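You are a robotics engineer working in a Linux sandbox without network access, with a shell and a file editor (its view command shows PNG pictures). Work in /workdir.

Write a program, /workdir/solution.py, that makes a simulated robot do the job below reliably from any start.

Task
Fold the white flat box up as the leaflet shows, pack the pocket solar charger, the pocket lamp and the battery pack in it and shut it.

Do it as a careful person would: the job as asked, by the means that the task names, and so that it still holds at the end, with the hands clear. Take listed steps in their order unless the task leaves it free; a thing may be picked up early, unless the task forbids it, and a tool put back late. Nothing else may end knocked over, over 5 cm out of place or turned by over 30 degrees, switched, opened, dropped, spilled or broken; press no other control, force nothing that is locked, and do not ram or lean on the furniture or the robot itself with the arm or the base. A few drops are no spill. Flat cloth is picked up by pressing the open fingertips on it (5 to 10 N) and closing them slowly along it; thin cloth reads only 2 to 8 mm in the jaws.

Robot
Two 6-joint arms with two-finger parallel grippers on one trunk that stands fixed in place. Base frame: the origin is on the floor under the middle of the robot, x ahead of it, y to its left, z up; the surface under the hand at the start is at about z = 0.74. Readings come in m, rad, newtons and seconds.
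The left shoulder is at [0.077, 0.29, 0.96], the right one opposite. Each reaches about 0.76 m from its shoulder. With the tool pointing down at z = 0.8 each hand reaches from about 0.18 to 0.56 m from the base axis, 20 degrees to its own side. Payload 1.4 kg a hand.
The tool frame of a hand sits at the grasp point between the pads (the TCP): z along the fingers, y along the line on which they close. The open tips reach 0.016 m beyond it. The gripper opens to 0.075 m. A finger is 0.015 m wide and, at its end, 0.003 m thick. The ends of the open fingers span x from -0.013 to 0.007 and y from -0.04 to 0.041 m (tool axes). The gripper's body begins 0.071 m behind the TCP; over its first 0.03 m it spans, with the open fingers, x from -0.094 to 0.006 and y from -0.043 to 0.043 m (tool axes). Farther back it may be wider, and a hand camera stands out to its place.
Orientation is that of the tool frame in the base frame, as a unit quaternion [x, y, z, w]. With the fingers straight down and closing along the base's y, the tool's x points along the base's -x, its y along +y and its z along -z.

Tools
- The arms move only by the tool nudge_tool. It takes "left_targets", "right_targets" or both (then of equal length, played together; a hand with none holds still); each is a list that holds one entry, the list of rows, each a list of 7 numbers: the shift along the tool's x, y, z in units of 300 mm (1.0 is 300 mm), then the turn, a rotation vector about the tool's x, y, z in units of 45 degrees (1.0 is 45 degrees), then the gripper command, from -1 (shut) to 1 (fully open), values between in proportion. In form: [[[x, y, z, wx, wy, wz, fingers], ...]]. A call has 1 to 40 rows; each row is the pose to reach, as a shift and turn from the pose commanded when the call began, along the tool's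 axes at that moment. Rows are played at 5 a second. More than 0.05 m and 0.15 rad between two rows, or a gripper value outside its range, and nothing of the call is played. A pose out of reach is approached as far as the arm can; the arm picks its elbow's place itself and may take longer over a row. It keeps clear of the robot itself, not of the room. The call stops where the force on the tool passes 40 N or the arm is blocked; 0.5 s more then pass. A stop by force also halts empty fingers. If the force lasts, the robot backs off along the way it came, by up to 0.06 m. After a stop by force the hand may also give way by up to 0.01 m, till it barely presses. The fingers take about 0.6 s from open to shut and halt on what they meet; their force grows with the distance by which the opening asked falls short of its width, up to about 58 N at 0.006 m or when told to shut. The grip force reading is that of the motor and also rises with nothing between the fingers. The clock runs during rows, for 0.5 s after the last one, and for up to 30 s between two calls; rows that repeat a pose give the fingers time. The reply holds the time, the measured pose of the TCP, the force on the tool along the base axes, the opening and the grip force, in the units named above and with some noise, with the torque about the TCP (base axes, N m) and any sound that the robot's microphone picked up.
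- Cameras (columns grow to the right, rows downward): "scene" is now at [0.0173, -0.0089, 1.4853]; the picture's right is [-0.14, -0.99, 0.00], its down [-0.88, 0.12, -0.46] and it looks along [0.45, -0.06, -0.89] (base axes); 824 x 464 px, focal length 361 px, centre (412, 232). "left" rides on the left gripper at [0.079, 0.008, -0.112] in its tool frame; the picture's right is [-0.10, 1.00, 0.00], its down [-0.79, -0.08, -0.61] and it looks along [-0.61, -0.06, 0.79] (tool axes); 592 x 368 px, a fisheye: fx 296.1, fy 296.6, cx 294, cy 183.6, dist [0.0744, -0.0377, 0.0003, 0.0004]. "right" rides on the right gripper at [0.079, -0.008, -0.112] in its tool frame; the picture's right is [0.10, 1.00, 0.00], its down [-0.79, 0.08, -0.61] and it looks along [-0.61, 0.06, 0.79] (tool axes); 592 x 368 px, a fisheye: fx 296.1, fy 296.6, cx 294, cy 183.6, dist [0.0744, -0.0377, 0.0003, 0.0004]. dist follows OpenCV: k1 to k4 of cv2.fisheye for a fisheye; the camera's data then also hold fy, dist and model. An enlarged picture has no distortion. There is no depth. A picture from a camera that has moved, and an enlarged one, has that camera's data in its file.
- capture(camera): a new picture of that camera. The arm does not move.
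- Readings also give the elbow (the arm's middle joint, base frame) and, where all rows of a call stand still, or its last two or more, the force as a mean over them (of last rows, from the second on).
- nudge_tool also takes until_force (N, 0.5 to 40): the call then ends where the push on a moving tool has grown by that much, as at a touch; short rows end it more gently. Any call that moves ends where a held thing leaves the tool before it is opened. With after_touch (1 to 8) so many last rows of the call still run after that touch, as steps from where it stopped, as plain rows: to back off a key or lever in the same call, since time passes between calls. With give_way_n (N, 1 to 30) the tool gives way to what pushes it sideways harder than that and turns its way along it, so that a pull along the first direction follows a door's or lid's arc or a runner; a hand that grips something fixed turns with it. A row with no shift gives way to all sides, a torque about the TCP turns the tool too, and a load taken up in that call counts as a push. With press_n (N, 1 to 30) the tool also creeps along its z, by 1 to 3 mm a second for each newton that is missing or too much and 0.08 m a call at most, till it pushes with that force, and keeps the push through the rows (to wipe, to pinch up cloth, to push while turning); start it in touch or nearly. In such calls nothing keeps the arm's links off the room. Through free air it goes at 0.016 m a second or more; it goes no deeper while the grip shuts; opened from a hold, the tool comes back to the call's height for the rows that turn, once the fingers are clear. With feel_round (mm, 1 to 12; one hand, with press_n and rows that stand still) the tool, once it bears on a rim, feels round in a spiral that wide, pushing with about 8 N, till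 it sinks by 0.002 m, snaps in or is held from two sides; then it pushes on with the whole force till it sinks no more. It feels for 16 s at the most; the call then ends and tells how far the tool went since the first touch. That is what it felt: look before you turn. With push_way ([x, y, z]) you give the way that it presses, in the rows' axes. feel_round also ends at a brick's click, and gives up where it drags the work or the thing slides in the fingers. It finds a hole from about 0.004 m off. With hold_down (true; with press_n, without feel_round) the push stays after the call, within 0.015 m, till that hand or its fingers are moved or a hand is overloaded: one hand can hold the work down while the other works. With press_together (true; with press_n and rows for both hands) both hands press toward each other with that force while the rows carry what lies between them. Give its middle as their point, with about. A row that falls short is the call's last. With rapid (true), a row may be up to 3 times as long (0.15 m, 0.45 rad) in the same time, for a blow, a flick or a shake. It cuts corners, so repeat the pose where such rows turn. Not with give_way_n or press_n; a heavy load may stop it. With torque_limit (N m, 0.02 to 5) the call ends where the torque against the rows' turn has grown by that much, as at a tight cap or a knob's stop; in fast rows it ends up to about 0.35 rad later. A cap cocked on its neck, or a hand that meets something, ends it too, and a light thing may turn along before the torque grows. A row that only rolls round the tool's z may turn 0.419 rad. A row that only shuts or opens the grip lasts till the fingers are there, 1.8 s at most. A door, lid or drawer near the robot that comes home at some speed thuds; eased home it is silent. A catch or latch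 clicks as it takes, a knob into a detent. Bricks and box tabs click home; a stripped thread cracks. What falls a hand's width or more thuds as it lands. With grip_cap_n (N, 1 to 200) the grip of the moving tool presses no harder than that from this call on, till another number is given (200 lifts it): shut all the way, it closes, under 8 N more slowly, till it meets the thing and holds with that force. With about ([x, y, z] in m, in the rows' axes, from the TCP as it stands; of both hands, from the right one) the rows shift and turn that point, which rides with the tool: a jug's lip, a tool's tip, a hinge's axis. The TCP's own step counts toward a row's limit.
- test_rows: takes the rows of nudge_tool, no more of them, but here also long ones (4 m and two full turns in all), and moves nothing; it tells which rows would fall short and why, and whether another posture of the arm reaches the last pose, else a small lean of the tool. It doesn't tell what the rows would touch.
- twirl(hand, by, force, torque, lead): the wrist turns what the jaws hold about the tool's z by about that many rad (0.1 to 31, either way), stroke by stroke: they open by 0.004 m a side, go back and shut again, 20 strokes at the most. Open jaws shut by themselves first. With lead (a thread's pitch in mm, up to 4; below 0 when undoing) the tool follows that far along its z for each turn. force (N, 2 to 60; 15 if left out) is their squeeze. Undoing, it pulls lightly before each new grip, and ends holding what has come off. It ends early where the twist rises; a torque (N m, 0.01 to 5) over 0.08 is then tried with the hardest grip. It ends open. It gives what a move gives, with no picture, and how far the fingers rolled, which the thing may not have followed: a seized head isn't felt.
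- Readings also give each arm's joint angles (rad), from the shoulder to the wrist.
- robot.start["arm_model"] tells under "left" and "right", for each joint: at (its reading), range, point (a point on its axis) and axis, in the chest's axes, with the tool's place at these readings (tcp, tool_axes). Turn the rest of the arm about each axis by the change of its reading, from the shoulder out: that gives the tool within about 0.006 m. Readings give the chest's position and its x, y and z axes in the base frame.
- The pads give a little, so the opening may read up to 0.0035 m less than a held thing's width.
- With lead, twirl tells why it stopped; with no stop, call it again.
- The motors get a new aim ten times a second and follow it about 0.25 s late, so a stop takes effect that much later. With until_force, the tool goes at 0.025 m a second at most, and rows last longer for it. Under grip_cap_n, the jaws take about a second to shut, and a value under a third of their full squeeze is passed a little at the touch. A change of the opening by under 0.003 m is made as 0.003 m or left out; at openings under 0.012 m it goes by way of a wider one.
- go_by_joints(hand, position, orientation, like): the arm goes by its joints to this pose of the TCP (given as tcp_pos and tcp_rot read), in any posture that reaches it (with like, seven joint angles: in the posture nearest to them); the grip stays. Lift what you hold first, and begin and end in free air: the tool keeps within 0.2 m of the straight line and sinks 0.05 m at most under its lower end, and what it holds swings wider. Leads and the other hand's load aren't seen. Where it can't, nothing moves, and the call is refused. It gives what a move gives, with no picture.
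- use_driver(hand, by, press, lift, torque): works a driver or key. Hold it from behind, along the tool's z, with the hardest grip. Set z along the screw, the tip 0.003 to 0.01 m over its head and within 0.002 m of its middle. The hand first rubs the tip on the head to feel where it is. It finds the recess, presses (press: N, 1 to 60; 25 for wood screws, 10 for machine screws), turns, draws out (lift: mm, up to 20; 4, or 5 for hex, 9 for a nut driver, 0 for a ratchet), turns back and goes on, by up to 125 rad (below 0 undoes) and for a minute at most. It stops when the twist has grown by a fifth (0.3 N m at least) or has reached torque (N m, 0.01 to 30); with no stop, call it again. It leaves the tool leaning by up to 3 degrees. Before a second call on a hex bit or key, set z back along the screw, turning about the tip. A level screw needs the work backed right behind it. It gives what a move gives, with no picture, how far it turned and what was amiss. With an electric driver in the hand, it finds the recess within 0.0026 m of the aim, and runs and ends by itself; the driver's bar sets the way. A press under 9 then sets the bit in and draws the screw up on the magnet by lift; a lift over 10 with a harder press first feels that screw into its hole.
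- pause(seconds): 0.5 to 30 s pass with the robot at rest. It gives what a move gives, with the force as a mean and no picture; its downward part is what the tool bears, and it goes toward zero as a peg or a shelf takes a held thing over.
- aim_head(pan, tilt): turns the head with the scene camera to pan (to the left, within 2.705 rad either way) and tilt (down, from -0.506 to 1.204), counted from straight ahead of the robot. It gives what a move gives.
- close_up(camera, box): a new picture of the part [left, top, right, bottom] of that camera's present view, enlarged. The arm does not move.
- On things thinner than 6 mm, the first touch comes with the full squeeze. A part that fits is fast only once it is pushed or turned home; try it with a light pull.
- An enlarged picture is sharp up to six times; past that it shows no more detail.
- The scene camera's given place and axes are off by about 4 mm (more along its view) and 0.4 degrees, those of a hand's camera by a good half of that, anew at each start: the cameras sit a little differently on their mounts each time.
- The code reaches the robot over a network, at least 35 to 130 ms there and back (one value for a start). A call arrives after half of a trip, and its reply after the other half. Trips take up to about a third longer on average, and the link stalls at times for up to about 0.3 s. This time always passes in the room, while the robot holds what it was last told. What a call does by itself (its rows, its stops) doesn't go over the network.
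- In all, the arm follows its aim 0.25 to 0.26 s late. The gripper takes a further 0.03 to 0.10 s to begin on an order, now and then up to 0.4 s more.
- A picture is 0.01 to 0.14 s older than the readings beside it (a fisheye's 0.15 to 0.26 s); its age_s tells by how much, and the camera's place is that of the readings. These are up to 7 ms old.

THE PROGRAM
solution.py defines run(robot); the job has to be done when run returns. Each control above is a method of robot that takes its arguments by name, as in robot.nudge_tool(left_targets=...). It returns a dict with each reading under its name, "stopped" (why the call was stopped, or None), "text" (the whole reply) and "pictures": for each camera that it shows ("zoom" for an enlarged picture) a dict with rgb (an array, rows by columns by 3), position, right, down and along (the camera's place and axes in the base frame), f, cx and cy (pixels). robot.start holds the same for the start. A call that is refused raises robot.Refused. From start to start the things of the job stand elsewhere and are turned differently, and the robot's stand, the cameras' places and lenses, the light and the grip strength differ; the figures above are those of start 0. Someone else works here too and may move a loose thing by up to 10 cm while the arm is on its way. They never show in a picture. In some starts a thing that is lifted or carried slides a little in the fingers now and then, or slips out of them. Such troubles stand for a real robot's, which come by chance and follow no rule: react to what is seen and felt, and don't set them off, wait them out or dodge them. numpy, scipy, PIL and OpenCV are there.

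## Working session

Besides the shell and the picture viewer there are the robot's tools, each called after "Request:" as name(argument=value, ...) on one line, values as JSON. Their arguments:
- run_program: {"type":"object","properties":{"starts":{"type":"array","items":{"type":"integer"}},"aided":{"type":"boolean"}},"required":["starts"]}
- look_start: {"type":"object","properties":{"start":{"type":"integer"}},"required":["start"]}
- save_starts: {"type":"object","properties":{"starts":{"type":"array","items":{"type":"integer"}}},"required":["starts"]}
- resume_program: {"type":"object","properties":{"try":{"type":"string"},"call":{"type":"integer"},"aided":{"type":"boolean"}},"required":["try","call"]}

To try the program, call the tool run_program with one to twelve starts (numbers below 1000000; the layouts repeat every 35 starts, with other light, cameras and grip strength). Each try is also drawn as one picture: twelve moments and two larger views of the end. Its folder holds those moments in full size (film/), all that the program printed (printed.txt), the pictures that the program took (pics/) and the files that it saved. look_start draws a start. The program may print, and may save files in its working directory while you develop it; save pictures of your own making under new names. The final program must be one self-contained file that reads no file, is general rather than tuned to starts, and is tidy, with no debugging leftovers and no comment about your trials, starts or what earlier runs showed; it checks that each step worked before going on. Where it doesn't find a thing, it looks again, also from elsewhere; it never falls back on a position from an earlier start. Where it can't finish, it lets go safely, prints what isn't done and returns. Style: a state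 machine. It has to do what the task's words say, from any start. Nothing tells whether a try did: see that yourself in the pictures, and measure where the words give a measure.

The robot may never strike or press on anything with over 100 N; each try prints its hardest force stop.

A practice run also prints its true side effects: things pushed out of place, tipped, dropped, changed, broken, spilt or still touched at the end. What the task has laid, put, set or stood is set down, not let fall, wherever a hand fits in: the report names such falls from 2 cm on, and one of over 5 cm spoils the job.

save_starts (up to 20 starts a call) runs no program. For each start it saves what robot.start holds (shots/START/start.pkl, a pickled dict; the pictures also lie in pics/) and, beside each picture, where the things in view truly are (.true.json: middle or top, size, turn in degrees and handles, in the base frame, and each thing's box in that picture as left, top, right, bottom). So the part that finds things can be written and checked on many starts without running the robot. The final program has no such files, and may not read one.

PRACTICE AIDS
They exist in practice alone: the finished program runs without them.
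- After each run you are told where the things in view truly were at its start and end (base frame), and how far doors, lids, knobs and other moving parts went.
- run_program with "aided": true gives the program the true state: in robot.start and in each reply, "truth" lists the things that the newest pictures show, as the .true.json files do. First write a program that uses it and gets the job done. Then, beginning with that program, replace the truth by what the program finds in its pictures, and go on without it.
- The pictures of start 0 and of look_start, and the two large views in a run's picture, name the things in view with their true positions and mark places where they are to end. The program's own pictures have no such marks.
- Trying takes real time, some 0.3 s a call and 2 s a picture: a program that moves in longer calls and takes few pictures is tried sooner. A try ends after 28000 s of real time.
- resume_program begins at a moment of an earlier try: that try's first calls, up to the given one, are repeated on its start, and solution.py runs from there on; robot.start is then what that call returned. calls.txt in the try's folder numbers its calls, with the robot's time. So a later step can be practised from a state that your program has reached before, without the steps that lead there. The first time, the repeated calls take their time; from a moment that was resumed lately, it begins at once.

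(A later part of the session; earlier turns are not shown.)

```bash
cd /workdir; ls; ls dev; wc -l dev/*.py; cat dev/core.py
```

```text
dev
pics
runs
shots
solution.py
start0
tab.py
__pycache__
bot1.py
bot2.py
c1.py
cal1.py
cal2.py
cal3.py
chk.py
ck
core.py
dv.py
e1.py
e10.py
e11.py
e12.py
e13.py
e14.py
e15.py
e16.py
e17.py
e18.py
e19.py
e2.py
e20.py
e21.py
e22.py
e23.py
e24.py
e25.py
e26.py
e27.py
e28.py
e29.py
e3.py
e4.py
e5.py
e6.py
e7.py
e8.py
e9.py
fric.py
g1.py
geo.py
kin0.py
lib0.py
model0.py
mont.py
plan1.py
plan2.py
qerr.py
rays.py
rays2.py
reach.py
rect.py
sk.py
stiff.py
survey.py
   67 dev/bot1.py
  119 dev/bot2.py
   11 dev/c1.py
   21 dev/cal1.py
   20 dev/cal2.py
   21 dev/cal3.py
   14 dev/chk.py
  252 dev/core.py
   45 dev/dv.py
   14 dev/e1.py
   32 dev/e10.py
   20 dev/e11.py
   24 dev/e12.py
   11 dev/e13.py
   10 dev/e14.py
    8 dev/e15.py
   13 dev/e16.py
    7 dev/e17.py
   15 dev/e18.py
   17 dev/e19.py
   19 dev/e2.py
   28 dev/e20.py
   24 dev/e21.py
   19 dev/e22.py
   24 dev/e23.py
   20 dev/e24.py
   17 dev/e25.py
   24 dev/e26.py
   23 dev/e27.py
   11 dev/e28.py
   11 dev/e29.py
   14 dev/e3.py
   26 dev/e4.py
   17 dev/e5.py
   24 dev/e6.py
   28 dev/e7.py
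   31 dev/e8.py
   28 dev/e9.py
   19 dev/fric.py
   13 dev/g1.py
   78 dev/geo.py
   16 dev/kin0.py
   76 dev/lib0.py
   87 dev/model0.py
   12 dev/mont.py
   27 dev/plan1.py
   33 dev/plan2.py
   10 dev/qerr.py
   20 dev/rays.py
   22 dev/rays2.py
   15 dev/reach.py
   36 dev/rect.py
   45 dev/sk.py
   17 dev/stiff.py
   12 dev/survey.py
 1667 total
import re
from collections import namedtuple

import cv2
import numpy as np
from scipy.spatial.transform import Rotation

TABLE = 740.0
HANDS = ("left", "right")
OTHER = {"left": "right", "right": "left"}


def vec(*a):
    return np.array(a, float)


def unit(v):
    return np.asarray(v, float) / np.linalg.norm(v)


def turn(rotvec):
    return cv2.Rodrigues(np.asarray(rotvec, float))[0]


def turn_of(matrix):
    return Rotation.from_matrix(matrix).as_rotvec()


def rx(degrees):
    return turn([np.radians(degrees), 0, 0])


def ry(degrees):
    return turn([0, np.radians(degrees), 0])


def rz(degrees):
    return turn([0, 0, np.radians(degrees)])


def cosd(degrees):
    return np.cos(np.radians(degrees))


def sind(degrees):
    return np.sin(np.radians(degrees))


def wrap(degrees):
    return (degrees + 180) % 360 - 180


DOWN = np.diag([-1.0, 1.0, -1.0])
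MIRROR = np.diag([1.0, -1.0, 1.0])
TIP = vec(0, 0, 16)

Way = namedtuple("Way", "p R gap force", defaults=(None, None, None, (0, 0, 0)))


class Trouble(Exception):
    """A step did not go as planned."""


class Arm:
    """One arm: its kinematics, what it was last told, and what it last read."""

    JOINTS = [0, 1, 3, 4, 5, 6]
    STIFFNESS = vec(80, 80, 80, 10, 10, 10) * 1000
    FRICTION = vec(3.5, 5, 3, 3.5, 4, 3.5) / 1000

    def __init__(self, name, start):
        model = start["arm_model"][name]
        chest = np.array(start["chest position"]) * 1000
        self.name = name
        self.home = np.array(model["at"])[self.JOINTS]
        self.points = np.array(model["point"])[self.JOINTS] * 1000 + chest
        self.axes = np.array([unit(a) for a in np.array(model["axis"])[self.JOINTS]])
        self.limits = np.array(model["range"])[self.JOINTS]
        self.tcp = np.array(model["tcp"]) * 1000 + chest
        u, _, v = np.linalg.svd(np.array(model["tool_axes"]).T)
        self.tool = u @ v
        self.errors = np.zeros(18)
        self.read(start)
        self.gap = self.width
        self.restart()

    def read(self, reply):
        self.read_p = np.array(reply[self.name + "_tcp_pos"]) * 1000
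        self.read_R = Rotation.from_quat(reply[self.name + "_tcp_rot"]).as_matrix()
        self.read_q = np.array(reply[self.name + "_joint angles"])[self.JOINTS]
        self.push = -np.array(reply[self.name + "_ft_force"])
        self.width = reply[self.name + "_grip_width"] * 1000

    def restart(self):
        """Take the measured pose as the commanded one, as the robot does after a stop."""
        self.told = (self.read_p, self.read_R)
        self.q = self.joints()
        self.heading = np.zeros(6)
        self.aim = Way(*self.true_tip(self.q), self.gap, np.zeros(3))

    def chain(self, q):
        R, t, points, axes = np.eye(3), np.zeros(3), [], []
        for point, axis, angle in zip(self.points, self.axes, q - self.home):
            points.append(R @ point + t)
            axes.append(R @ axis)
            step = turn(axis * angle)
            t, R = t + R @ (point - step @ point), R @ step
        return R @ self.tcp + t, R @ self.tool, np.array(points), np.array(axes)

    def inverse(self, p, R, q, offset=0):
        for _ in range(40):
            at, facing, points, axes = self.chain(q + offset)
            miss = np.r_[p - at, 200 * turn_of(R @ facing.T)]
            if np.linalg.norm(miss) < 0.02:
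                break
            J = np.r_[np.cross(axes, at - points).T, 200 * axes.T]
            step = np.linalg.solve(J.T @ J + 10 * np.eye(6), J.T @ miss)
            q = np.clip(q + step * min(1, 0.4 / abs(step).max()), *self.limits.T)
        return q, np.linalg.norm(miss)

    def joints(self):
        return self.inverse(self.read_p, self.read_R, self.read_q)[0]

    def true_tip(self, q, errors=None):
        e = self.errors if errors is None else errors
        p, R = self.chain(q + e[:6])[:2]
        mount, foot = turn(e[9:12]), self.points[0]
        return foot + e[6:9] + mount @ (p + R @ TIP - foot), mount @ R

    def tip(self):
        return self.true_tip(self.joints())[0]

    def solve(self, p, R, q):
        e = self.errors
        mount, foot = turn(e[9:12]), self.points[0]
        return self.inverse(foot + mount.T @ (p - R @ TIP - e[6:9] - foot), mount.T @ R, q, e[:6])

    def plan(self, ways, step):
        """Commands (TCP position, rotation, opening) that lead the fingertip through the ways."""
        commands, last, q, heading = [], self.aim, self.q, self.heading
        for way in ways:
            way = Way(*(np.asarray(old if new is None else new, float) for old, new in zip(last, way)))
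            spin = turn_of(last.R.T @ way.R)
            n = int(np.ceil(max(np.linalg.norm(way.p - last.p) / step, np.linalg.norm(spin) / 0.135,
                                np.linalg.norm(way.force - last.force) / 5, 1) - 1e-9))
            for share in np.arange(1, n + 1) / n:
                p, force = last.p + share * (way.p - last.p), last.force + share * (way.force - last.force)
                before = q
                q, miss = self.solve(p, last.R @ turn(spin * share), q)
                if miss > 6:
                    raise Trouble("the %s hand cannot reach %s" % (self.name, p.round()))
                heading = np.clip(heading + (q - before) / self.FRICTION, -1, 1)
                at, R, points, axes = self.chain(q)
                lead = np.cross(axes, at + R @ TIP - points) @ force / self.STIFFNESS + heading * self.FRICTION
                commands.append((*self.chain(np.clip(q + lead, *self.limits.T))[:2], float(way.gap)))
            last = way
        return commands, (last, q, heading)

    def rows(self, commands):
        p, R = self.told
        return [[*map(float, R.T @ (q - p) / 300), *map(float, turn_of(R.T @ S) / (np.pi / 4)),
                 float(np.clip(gap / 37.5 - 1, -1, 1))] for q, S, gap in commands]


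def between(a, b, share):
    return a[0] + share * (b[0] - a[0]), a[1] @ turn(share * turn_of(a[1].T @ b[1])), b[2]


def strides(a, b):
    return int(np.ceil(max(np.linalg.norm(b[0] - a[0]) / 49, np.linalg.norm(turn_of(a[1].T @ b[1])) / 0.148, 1)))


class Body:
    """Both arms behind one interface."""

    def __init__(self, robot):
        self.robot = robot
        self.arms = {h: Arm(h, robot.start) for h in HANDS}
        self.heard = ""

    def call(self, name, **arguments):
        reply = getattr(self.robot, name)(**arguments)
        if "left_tcp_pos" in reply:
            for arm in self.arms.values():
                arm.read(reply)
        self.heard += " ".join(line for line in reply["text"].split("\n") if "click" in line)
        return reply

    def wait(self, seconds):
        self.call("pause", seconds=seconds)

    def move(self, step=45, **ways):
        """Lead the fingertips through their ways together. A hand without ways keeps its pose and its push."""
        plans = {h: self.arms[h].plan(w, step) for h, w in ways.items() if w}
        count = max(len(commands) for commands, _ in plans.values())
        standing = {h: (*arm.told, arm.gap) for h, arm in self.arms.items()}
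        todo = {h: plans[h][0] + plans[h][0][-1:] * (count - len(plans[h][0])) for h in plans}
        stops = 0
        while count:
            rows, origin = {h: [] for h in todo}, []
            last = {h: self.arms[h].told for h in todo}
            for i in range(count):
                n = max(strides(last[h], todo[h][i]) for h in todo)
                far = max(np.linalg.norm(turn_of(self.arms[h].told[1].T @ todo[h][i][1])) for h in todo)
                if origin and (len(origin) + n > 40 or far > 2.9):
                    break
                for h in todo:
                    rows[h] += [between(last[h], todo[h][i], k / n) for k in range(1, n + 1)]
                    last[h] = todo[h][i]
                origin += [i] * n
            reply = self.call("nudge_tool", **{h + "_targets": [self.arms[h].rows(rows[h])] for h in rows})
            done = origin[-1] + 1
            for h in rows:
                self.arms[h].told, self.arms[h].gap = last[h][:2], last[h][2]
            if reply["stopped"] or "out of reach" in reply["text"]:
                why = reply["stopped"] or reply["text"].split("out of reach")[1].split("\n")[0]
                stops += 1
                if not reply["stopped"] or "blocked" in why or stops > 2:
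                    for arm in self.arms.values():
                        arm.restart()
                    raise Trouble(why)
                row = re.search(r"row (\d+)", why)
                done = origin[min(int(row.group(1)), len(origin)) - 1] if row else done - 1
                for h, arm in self.arms.items():
                    arm.told = (arm.read_p, arm.read_R)
                    todo.setdefault(h, [standing[h]] * count)
            todo, count = {h: commands[done:] for h, commands in todo.items()}, count - done
        for h, (_, state) in plans.items():
            self.arms[h].aim, self.arms[h].q, self.arms[h].heading = state


class Frame:
    """A place on the table: x, y and the heading of the u axis. With side = 1, v is mirrored."""

    def __init__(self, x, y, yaw, side=-1):
        self.x, self.y, self.yaw, self.side = x, y, yaw, side
        self.origin = vec(x, y, TABLE)
        self.flip = MIRROR if side > 0 else np.eye(3)
        self.axes = rz(yaw) @ self.flip

    def half(self, side):
        return Frame(self.x, self.y, self.yaw, side)

    def base(self, p):
        return self.origin + np.asarray(p, float) @ self.axes.T

    def local(self, p):
        return (p - self.origin) @ self.axes

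    def ways(self, ways):
        return [Way(None if w.p is None else self.base(w.p), None if w.R is None else self.axes @ w.R @ self.flip,
                    w.gap, self.axes @ vec(*w.force)) for w in (Way(*w) for w in ways)]
```

```bash
cd /workdir; cat dev/dv.py; cat dev/sk.py
```

```text
import sys,os,pickle; sys.path.insert(0,'/workdir/dev')
from core import *
np.set_printoptions(precision=1,suppress=True,linewidth=200)
SHORT={'right side':'rs','left side':'ls','right front ear':'rfe','left front ear':'lfe','right back ear':'rbe','left back ear':'lbe','front wall':'fw','wall top':'wt','inner wall':'iw','back wall':'bw','lid':'lid','right lid wing':'rw','left lid wing':'lw','lid flap':'fl'}
CAL={'left':vec(0.2,0.3,0.5,3.7,-0.4,-2.0, 19.7,2.2,-4.2, 0.8,-0.8,0),'right':vec(0.2,-0.1,0.5,0,0.9,-0.1, 3.6,1.4,-3.3, -0.1,-0.4,0)}
HAND={-1:'right',1:'left'}
class Dev(Body):
    def __init__(s,robot):
        Body.__init__(s,robot); s.n=0; s.truth={}; s.note(robot.start); s.scene={k:v for k,v in robot.start['pictures']['scene'].items() if k!='rgb'}
        for h,a in s.arms.items():
            c=CAL[h]; a.errors[:12]=np.r_[np.radians(c[:6]),c[6:9],np.radians(c[9:])]; a.restart()
        s.find()
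    def note(s,r):
        for t in r.get('truth') or []: s.truth[t['name'].replace('white flat box ','')]=t
    def call(s,name,**kw):
        r=Body.call(s,name,**kw); s.n+=1; s.note(r)
        if r.get('stopped'): print(' STOP',s.n,r['stopped'][:90])
        for l in r['text'].split('\n'):
            if any(k in l.lower() for k in('click','sound','thud')): print(' TEXT',l[:200])
        return r
    def find(s):
        t=s.truth['white flat box']; s.box=Frame(t['centre'][0]*1000,t['centre'][1]*1000,t['yaw']+90)
    def ang(s,*keys):
        a={SHORT[k]:t['now'] for k,t in s.truth.items() if k in SHORT}
        return ' '.join('%s %.0f'%(k,a[k]) for k in (keys or a) if k in a)
    def rep(s,h,tag='',*keys):
        t=s.truth['white flat box']; f=lambda v:'(%.0f %.0f %.0f)'%tuple(v); d=s.box.local(vec(*t['centre'])*1000); dy=wrap(t['yaw']+90-s.box.yaw)
        mvd='' if abs(d[:2]).max()<1.5 and not t['tilt'] and abs(dy)<0.6 else 'box %s %.0f %s'%(f(d),dy,t['tilt'])
        print(tag,f(s.box.local(s.arms[h].tip())),'F',f(s.arms[h].push@s.box.axes),s.ang(*keys),mvd)
    def go(s,h,ways,side=-1,step=45): s.move(step=step,**{h:s.box.half(side).ways(ways)})
    def look(s,half=170,at=(20,0,20)):
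        c=s.scene; d=s.box.base(at)/1000-c['position']; z=d@c['along']; u=c['cx']+c['f']*(d@c['right'])/z; v=c['cy']+c['f']*(d@c['down'])/z
        hh=c['f']*half/1000/z; hw=hh*824/464; u=np.clip(u,hw,824-hw); v=np.clip(v,hh,464-hh)
        return s.call('close_up',camera='scene',box=[int(u-hw),int(v-hh),int(u+hw),int(v+hh)])
    def ck(s,name):
        os.makedirs('ck',exist_ok=True); pickle.dump({k:v for k,v in s.__dict__.items() if k!='robot'},open('ck/%s.pkl'%name,'wb')); print('CK',name,'call',s.n)
def exp(f,ck=None):
    def run(robot):
        if ck: b=Dev.__new__(Dev); b.__dict__.update(pickle.load(open('/workdir/runs/%s.pkl'%ck.replace(':','/ck/'),'rb'))); b.robot=robot
        else: b=Dev(robot)
        try: f(b)
        except Trouble as e: print('TROUBLE at call',b.n,e); b.look()
    return run
def tool(z,x):
    z=unit(z); x=unit(vec(*x)-z*(z@vec(*x))); return np.c_[x,np.cross(z,x),z]
from dv import *
def press(b,h,at,R,force,side=-1):
    p=vec(*at); b.go(h,[(p+vec(0,0,75),R,0),(p+vec(0,0,10),)],side); b.go(h,[(p,),(p,None,None,force)],side,step=4)
def leave(b,h,rise=75):
    p=b.arms[h].aim.p; b.move(**{h:[Way(p),Way(p+vec(0,0,rise))]})
def park(b,h):
    b.move(**{h:[Way(vec(330,230 if h=='left' else -260,TABLE+130),DOWN)]})
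def side(b,s,push=13,top=16):
    h=HAND[s]; k=h[0]+'s'; go=lambda w,**kw:b.go(h,w,s,**kw); R=rx(5)@DOWN
    go([((0,-152,100),R,0),((0,-152,10),)])
    go([((0,-152,-1),R,0,(0,0,-2)),((0,-143,-1),R,0,(0,1,-3)),((0,-141,-1),R,0,(0,5,-4)),((0,-139,-1),R,0,(0,push,-3))],step=4)
    lift=lambda z:((0,-92-np.sqrt(45**2-z*z),z),R,0,(0,push,2))
    go([lift(z) for z in (2,5,9,13,17)]); b.rep(h,'lift',k); z=17
    for i in range(4):
        m=b.arms[h].tip()[2]-TABLE
        if m>21: break
        z+=1+0.3*(25-m); go([lift(z)]); b.rep(h,'lift',k)
    R=rx(40)@DOWN
    go([(),((0,-160,25),),((0,-155,8),R)]); b.rep(h,'off',k)
    go([((0,-152,0),R,0,(0,0,-1)),((0,-135,0),R,0,(0,2,-1)),((0,-125,18),R,0,(0,3,3))],step=6)
    def arc(a,f=4,r=33):
        n=vec(0,sind(a),cosd(a)); return (vec(0,-96.5-r*cosd(a),1.5+r*sind(a))-n*3.5,R,0,n*f)
    go([arc(a) for a in (60,75,90,105,120,135)]+[arc(150,8),arc(150,top),arc(150,top)],step=12); b.rep(h,'over',k,h[0]+'fe'); b.wait(6)
    go([arc(x,0) for x in (150,120,90)]+[((0,-130,35),),((0,-130,90),)],step=25); b.rep(h,'off',k,h[0]+'fe')
def ear(b,s,e,top=142,r=38,z=27,tilt=18):
    h=HAND[s]; k=h[0]+'s'; ke=h[0]+('fe' if e<0 else 'be'); go=lambda w,**kw:b.go(h,w,s,**kw)
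    def at(a,w,z=z,yaw=None):
        f=lambda a:vec(e*cosd(a),sind(a),0); d=f(a if yaw is None else yaw)
        return (vec(e*53.2,-99,z)+r*f(a),tool(d*sind(tilt)-vec(0,0,cosd(tilt)),-d),w)
    y0=38 if e<0 else 0
    if e<0: go([at(0,50,90,90)])
    go([at(0,55,90,y0),at(0,55,z,y0)]); go([at(5,35,z,y0),at(15,22,z,max(y0,15)),at(38,6)]+[at(x,6) for x in np.linspace(50,top,8)]); b.rep(h,top,k,ke)
    b.wait(5)
    go([at(top,9)]+[at(x,9) for x in np.linspace(top,95,4)]+[at(90,26),at(90,26),at(90,26,90)],step=25); b.rep(h,'off',k,ke)
def shift(b,h,name,to,width):
    t=b.truth[name]; p=vec(*t['centre'])*1000; yaw=wrap(2*(t['yaw']+90))/2; R=rz(yaw)@DOWN; p[2]=TABLE+4
    q=vec(to[0],to[1],TABLE+5); S=rz(to[2])@DOWN; up=vec(0,0,50)
    b.move(**{h:[Way(p+up*2,R,width+22),Way(p+up/2)]}); b.move(**{h:[Way(p),Way(),Way(gap=width-5),Way(),Way(),Way()]},step=10); print('grip',b.arms[h].width)
    b.move(**{h:[Way(p+up),Way(q+up,S),Way(q+up/4)]}); b.move(**{h:[Way(q),Way(),Way(gap=width+16),Way(),Way()]},step=6); b.move(**{h:[Way(q+2*up)]})
def carry(b,h,to,side,tilt=28,u=10,lift=0):
    R=ry(-tilt)@DOWN; F=b.box; p=(u,-97,24)
    b.go(h,[((u,-100,90),R,30),((u,-100,24),),(p,None,0),(),(),()],side); n=int(max(abs(wrap(to[2]-F.yaw))/7,np.hypot(to[0]-F.x,to[1]-F.y)/12,2)); W=[]
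    for t in np.arange(1,n+1)/n:
        G=Frame(F.x+t*(to[0]-F.x),F.y+t*(to[1]-F.y),F.yaw+t*wrap(to[2]-F.yaw),side); W+=G.ways([(p,R)])
    b.move(**{h:W+G.ways([(),(),(None,None,30),(),(),((u,-100,90),)])}); park(b,h); b.box=Frame(*to); b.look(); b.find(); print('carried',b.box.x,b.box.y,b.box.yaw,b.ang())
```

```bash
cd /workdir; cat dev/chk.py; cat dev/geo.py; cat dev/model0.py
```

```text
import sys; sys.path.insert(0,'/workdir/dev')
import geo as G
from dv import *
def hand(F,h,w):
    w=F.ways([w])[0]; q,m=G.solve(h,w.p/1000,w.R); P=G.pieces(round(w.gap)); T=lambda V:V@w.R.T+w.p
    L=np.concatenate([G.surf(V,7) for V in G.links(h,q)+[T(P[7])]])
    return T(G.cloud(round(w.gap))),L,m,q
def chk(F,ang,tag='',**ways):
    C={h:hand(F,h,w) for h,w in ways.items()}; s=tag; loc=F.half(-1).local
    for h,(cl,L,m,q) in C.items():
        al=np.r_[cl,L]; low=al[al[:,2]<915]; s+=' | %s m%.0f z%.0f x%.0f %s'%(h[0],np.degrees(m),al[:,2].min()-TABLE,low[:,0].min(),G.near(loc(al),ang))
    if len(C)>1:
        l,r=C['left'],C['right']; s+=' | hh %.0f ll %.0f'%(G.dist(l[0],r[0]),min(G.dist(l[1],np.r_[r[0],r[1]]),G.dist(r[1],l[0])))
    print(s)
import sys; sys.path.insert(0,'/workdir/dev')
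from bot2 import *
from rect import load,project
from scipy.spatial import ConvexHull,cKDTree
import itertools,functools
def boxp(x,y,z): return A(list(itertools.product(x,y,z)),float)
def cyl(c0,c1,r,n=12):
    c0,c1=A(c0,float),A(c1,float); d=unit(c1-c0); a=unit(np.cross(d,[0.3,0.9,0.1])); b=np.cross(d,a)
    return A([c+r*(a*np.cos(t)+b*np.sin(t)) for c in (c0,c1) for t in np.arange(n)*2*np.pi/n])
def pieces(w):
    # tip frame, mm
    P=[]
    for s in (1,-1):
        y=lambda t:(s*w/2,s*(w/2+t))
        P.append(np.r_[boxp((-5,6),y(2.5),(0,)),boxp((-29,6.5),y(7),(-26,))])
        P.append(np.r_[boxp((-29,6.5),y(7),(-26,)),boxp((-93,6.5),y(26),(-68,))])
        P.append(boxp((-93,6.5),y(33),(-68,-86)))
    P+= [boxp((-94,6),(-43,43),(-87,-103)),cyl((-44.5,0,-100),(-44.5,0,-168),31),boxp((74,96),(-11,11),(-125,-147)),boxp((-20,80),(-5,5),(-131,-141))]
    return P
def surf(V,ds=3.):
    H=ConvexHull(V); out=[]
    for t in H.simplices:
        a,b,c=V[t]; n=int(max(np.linalg.norm(b-a),np.linalg.norm(c-a),np.linalg.norm(c-b))/ds)+1
        i,j=np.mgrid[:n+1,:n+1]; m=i+j<=n; out.append(a+np.outer(i[m]/n,b-a)+np.outer(j[m]/n,c-a))
    P=np.concatenate(out); return P[np.unique(np.round(P/ds),axis=0,return_index=True)[1]]
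@functools.lru_cache(99)
def cloud(w): return np.concatenate([surf(V) for V in pieces(w)])
ST=pickle.load(open('/workdir/shots/28/start.pkl','rb'))
ARM={h:Arm(ST,h) for h in ('left','right')}
for K in ARM.values(): K.dq*=0; K.bt*=0; K.bR=np.eye(3)
def solve(h,p,R):
    K=ARM[h]; sh=K.pt[0]; q=A([np.arctan2(p[1]-sh[1],p[0]-sh[0]),0.7,1.7,0.7,1.57,0]); best=None
    for j in (0,1.5,-1.5):
        q0=q.copy(); q0[5]=j; q1,e=K.ik(p-R@TIP,R,q0)
        if best is None or e<best[1]: best=(q1,e)
        if e<1e-4: break
    q,e=best; m=np.minimum(q-K.lim[:,0],K.lim[:,1]-q).min()
    return q,(m if e<1e-3 else -e)
def links(h,q):
    _,_,P,X=ARM[h].chain(q); P=P*1000
    return [cyl(P[4]-X[4]*25,P[4]+X[4]*75,30),cyl(P[3]-X[3]*35,P[3]+X[3]*35,32),cyl(P[2],P[3],32),cyl(P[3],P[4],28),cyl(P[2]-X[2]*45,P[2]+X[2]*45,60)]
def frames(ang):
    T={}
    for n,(par,pv,ax,poly) in PANELS.items():
        if par is None: T[n]=(np.eye(3),np.zeros(3)); continue
        a=ang.get(SHORT[n],ang.get(SHORT[n][1:],0)); Q=rotv(A([*ax,0])*np.radians(a)); c=A([*pv,1.5]); R,t=T[par]; T[n]=(R@Q,t+R@(c-Q@c))
    return T
@functools.lru_cache(99)
def pcloud(n):
    poly=A(PANELS[n][3],np.float32); lo,hi=poly.min(0),poly.max(0)
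    g=[(u,v,z) for u in np.linspace(lo[0],hi[0],int((hi[0]-lo[0])/2.5)+2) for v in np.linspace(lo[1],hi[1],int((hi[1]-lo[1])/2.5)+2) if cv2.pointPolygonTest(poly,(float(u),float(v)),True)>-0.1 for z in (0,3)]
    return A(g)
def bcloud(ang,skip=()):
    T=frames(ang); return {SHORT.get(n,n):pcloud(n)@T[n][0].T+T[n][1] for n in PANELS if SHORT.get(n,n) not in skip}
def dist(a,b): return cKDTree(a).query(b,distance_upper_bound=80)[0].min()
class Place:
    def __init__(s,x,y,yaw): s.C=A([x,y,0.74]); s.R=rz(yaw)
    def hand(s,h,way):
        # cloud in the box frame, joint margin
        p,R,g=way[:3]; w=round((g+1)*37.5); q,m=solve(h,s.C+s.R@A(p,float)/1000,s.R@R)
        L=np.concatenate([surf(V,8) for V in links(h,q)]); L=(L-s.C*1000)@s.R
        return np.r_[cloud(w)@R.T+A(p,float),L],m,q
def near(cl,ang,skip=(),lim=12):
    t=cKDTree(cl); out={}
    for n,P in bcloud(ang,skip).items():
        d=t.query(P,distance_upper_bound=lim)[0].min()
        if d<lim: out[n]=round(float(d))
    return out
if __name__=='__main__':
    L=pickle.load(open('runs/023_start63/log.pkl','rb')); ims=[]
    for f,i in (('049',8),('054',11)):
        c=load('runs/023_start63/pics/%s_zoom.png'%f); im=c['rgb'].copy(); d=L[i]
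        for h in ARM:
            q=A(d[h+'_joint angles'])[IDX]; K=Arm(ST,h); p,R=K.true(q); p=p+R@TIP; p0=ARM[h].chain(q)[0]+R@TIP
            for V in [V@R.T/1000+p for V in pieces(d[h+'_grip_width']*1000)]+[V/1000+p-p0 for V in links(h,q)]:
                cv2.polylines(im,[cv2.convexHull(project(c,V).astype(np.int32))],True,(0,255,0),1)
        ims.append(im)
    cv2.imwrite('pics/a.png',np.concatenate(ims,1)[:,:,::-1])
from lib0 import *
from rect import load,project
TH=0.003
def mirror(h): return h+[(u,-v) for u,v in h[::-1]]
def flipv(p): return [(u,-v) for u,v in p[::-1]]
SIDE=[(-53.5,96.5),(-53.5,141.5),(53.5,141.5),(53.5,96.5)]
FEAR=[(-53.2,100.2),(-110.8,100.2),(-110.8,129.5),(-91.5,139.5),(-53.2,139.5)]
BEAR=[(53.2,139.5),(85.5,139.5),(105,129.5),(105,100.2),(53.2,100.2)]
WING=[(108,92),(109.5,99),(113.8,106),(122.5,114.2),(133.2,121.1),(148.2,128.7),(183,128.7),(197.5,92)]
# name: parent, pivot, axis, outline
PANELS={
 'floor':(None,(0,0),(0,0),mirror([(-56.5,96.5),(56.5,96.5)])),
 'left side':('floor',(0,96.5),(1,0),SIDE),
 'right side':('floor',(0,-96.5),(-1,0),flipv(SIDE)),
 'left front ear':('left side',(-53.2,120),(0,1),FEAR),
 'right front ear':('right side',(-53.2,-120),(0,1),flipv(FEAR)),
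 'left back ear':('left side',(53.2,120),(0,-1),BEAR),
 'right back ear':('right side',(53.2,-120),(0,-1),flipv(BEAR)),
 'front wall':('floor',(-56.5,0),(0,1),mirror([(-101.5,97.8),(-61.5,97.8),(-56.5,96.5)])),
 'wall top':('front wall',(-101.5,0),(0,1),mirror([(-108.4,93.2),(-101.5,93.2)])),
 'inner wall':('wall top',(-108.4,0),(0,1),mirror([(-150.3,35.5),(-153.3,37.8),(-153.3,68.6),(-150.3,71),(-150.3,90.5),(-108.4,93.2)])),
 'back wall':('floor',(56.5,0),(0,-1),mirror([(56.5,96.1),(101.5,96.1)])),
 'lid':('back wall',(101.5,0),(0,-1),mirror([(101.5,92),(204.6,92)])),
 'left lid wing':('lid',(153,92),(1,0),WING),
 'right lid wing':('lid',(153,-92),(-1,0),flipv(WING)),
 'lid flap':('lid',(204.6,0),(0,-1),mirror([(204.6,87),(241.5,75.2)])),
}
SLOTS=[[(-51.5,34.8),(-46.8,34.8),(-46.8,71.4),(-51.5,71.4)]]; SLOTS.append(flipv(SLOTS[0]))
def flatmask(S,us,vs):
    m=np.zeros((len(us),len(vs)),np.uint8)
    f=lambda p:np.round(A([[(v/1000-vs[0])/S,(u/1000-us[0])/S] for u,v in p])*16).astype(np.int32)
    for n,p in PANELS.items(): cv2.fillPoly(m,[f(p[3])],1,shift=4)
    for p in SLOTS: cv2.fillPoly(m,[f(p)],0,shift=4)
    return m
def outline(ds=4):
    S=0.0002; us=np.arange(-0.17,0.26,S); vs=np.arange(-0.16,0.16,S); m=flatmask(S,us,vs)
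    P=[];N=[]
    for poly in [p[3] for p in PANELS.values()]+SLOTS:
        poly=A(poly,float)
        for a,b in zip(poly,np.roll(poly,-1,0)):
            L=np.linalg.norm(b-a); n=int(L/ds)
            if L<5.5: continue
            t=(b-a)/L; nn=A([t[1],-t[0]])
            for k in range(n):
                p=a+(b-a)*(k+0.5)/n
                g=lambda q:m[int(round((q[0]/1000-us[0])/S)),int(round((q[1]/1000-vs[0])/S))]
                for sg in (1,-1):
                    if g(p-sg*nn*1) and not any(g(p+sg*nn*d) for d in (0.8,2,3,4.2)): P.append(p); N.append(sg*nn)
    P=A(P)/1000; return np.c_[P,np.full(len(P),TH)],np.c_[A(N),np.zeros(len(N))]
OP,ON=outline()
def moved(c,x):
    d=dict(c); R=rotv(x[3:]); d['position']=c['position']+x[:3]
    for k in ('right','down','along'): d[k]=R@c[k]
    return d
def camR(c): return np.c_[c['right'],c['down'],c['along']]
def bil(g,uv): 
    uv=(uv-0.5).astype(np.float32); return cv2.remap(g,uv[...,0],uv[...,1],cv2.INTER_LINEAR,borderMode=cv2.BORDER_REPLICATE)
def edges(g,uv,nrm,rng,thr,mask=None):
    ts=np.arange(-rng-2,rng+2.01,0.5); pr=bil(g,uv[:,None]+nrm[:,None]*ts[None,:,None])
    d=pr[:,:-4]-pr[:,4:]; d=d*(pr[:,:-4]>thr*0.9); tt=ts[2:-2]
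    k=np.argmax(d*(1-0.3*(tt/rng)**2),1); k=np.clip(k,1,len(tt)-2); i=np.arange(len(k))
    a,b,c=d[i,k-1],d[i,k],d[i,k+1]; off=tt[k]+0.5*np.clip(0.5*(a-c)/np.minimum(a-2*b+c,-1e-3),-1,1)
    H,W=g.shape; q=uv+nrm*off[:,None]
    ok=(b>thr*0.15)&(q[:,0]>3)&(q[:,0]<W-3)&(q[:,1]>3)&(q[:,1]<H-3)
    if mask is not None: ok&=bil(mask,q)<0.5
    return off,ok
def fitcam(c,C,Rb,x0=None,rngs=(30,22,15,10,6,4,2.5,2),mask=None,prior=(0.03,0.15)):
    g=cv2.GaussianBlur(c['rgb'].min(2).astype(np.float32),(0,0),0.6); thr=0.6*np.percentile(g,97)
    x=np.zeros(6) if x0 is None else x0.copy()
    N=ON@Rb.T; T=np.cross(N,[0,0,1]); P0=C+OP@Rb.T
    for rng in rngs:
        cc=moved(c,x); P=P0.copy(); P[:,2]-=TH*0.6*(((cc['position']-P0)*N).sum(1)>0)
        uv=project(cc,P); t=project(cc,P+T*1e-3)-uv; n=np.c_[t[:,1],-t[:,0]]; n/=np.linalg.norm(n,axis=1)[:,None]
        n*=np.sign(((project(cc,P+N*1e-3)-uv)*n).sum(1))[:,None]
        off,ok=edges(g,uv,n,rng,thr,mask)
        J=np.stack([((project(moved(c,x+e*1e-5),P)-uv)*n).sum(1)/1e-5 for e in np.eye(6)],1)
        dx=np.zeros(6); W=np.diag([prior[0]**-2]*3+[prior[1]**-2]*3)
        for it in range(8):
            r=off-J@dx; s=max(rng*0.25*(1 if it>2 else 3),0.4); w=ok/(1+(r/s)**2)**2
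            H=J.T@(J*w[:,None])+W; dx=np.linalg.solve(H,J.T@(w*off)-W@x)
        x+=dx
    inl=ok&(abs(r)<1)
    return x,inl.sum(),np.sqrt(np.mean(r[inl]**2)),np.linalg.inv(H)
def draw(c,C,Rb):
    im=c['rgb'].copy()
    for u,v in project(c,C+OP@Rb.T): cv2.circle(im,(int((u-.5)*8),int((v-.5)*8)),6,(255,0,0),-1,shift=3)
    return im
```

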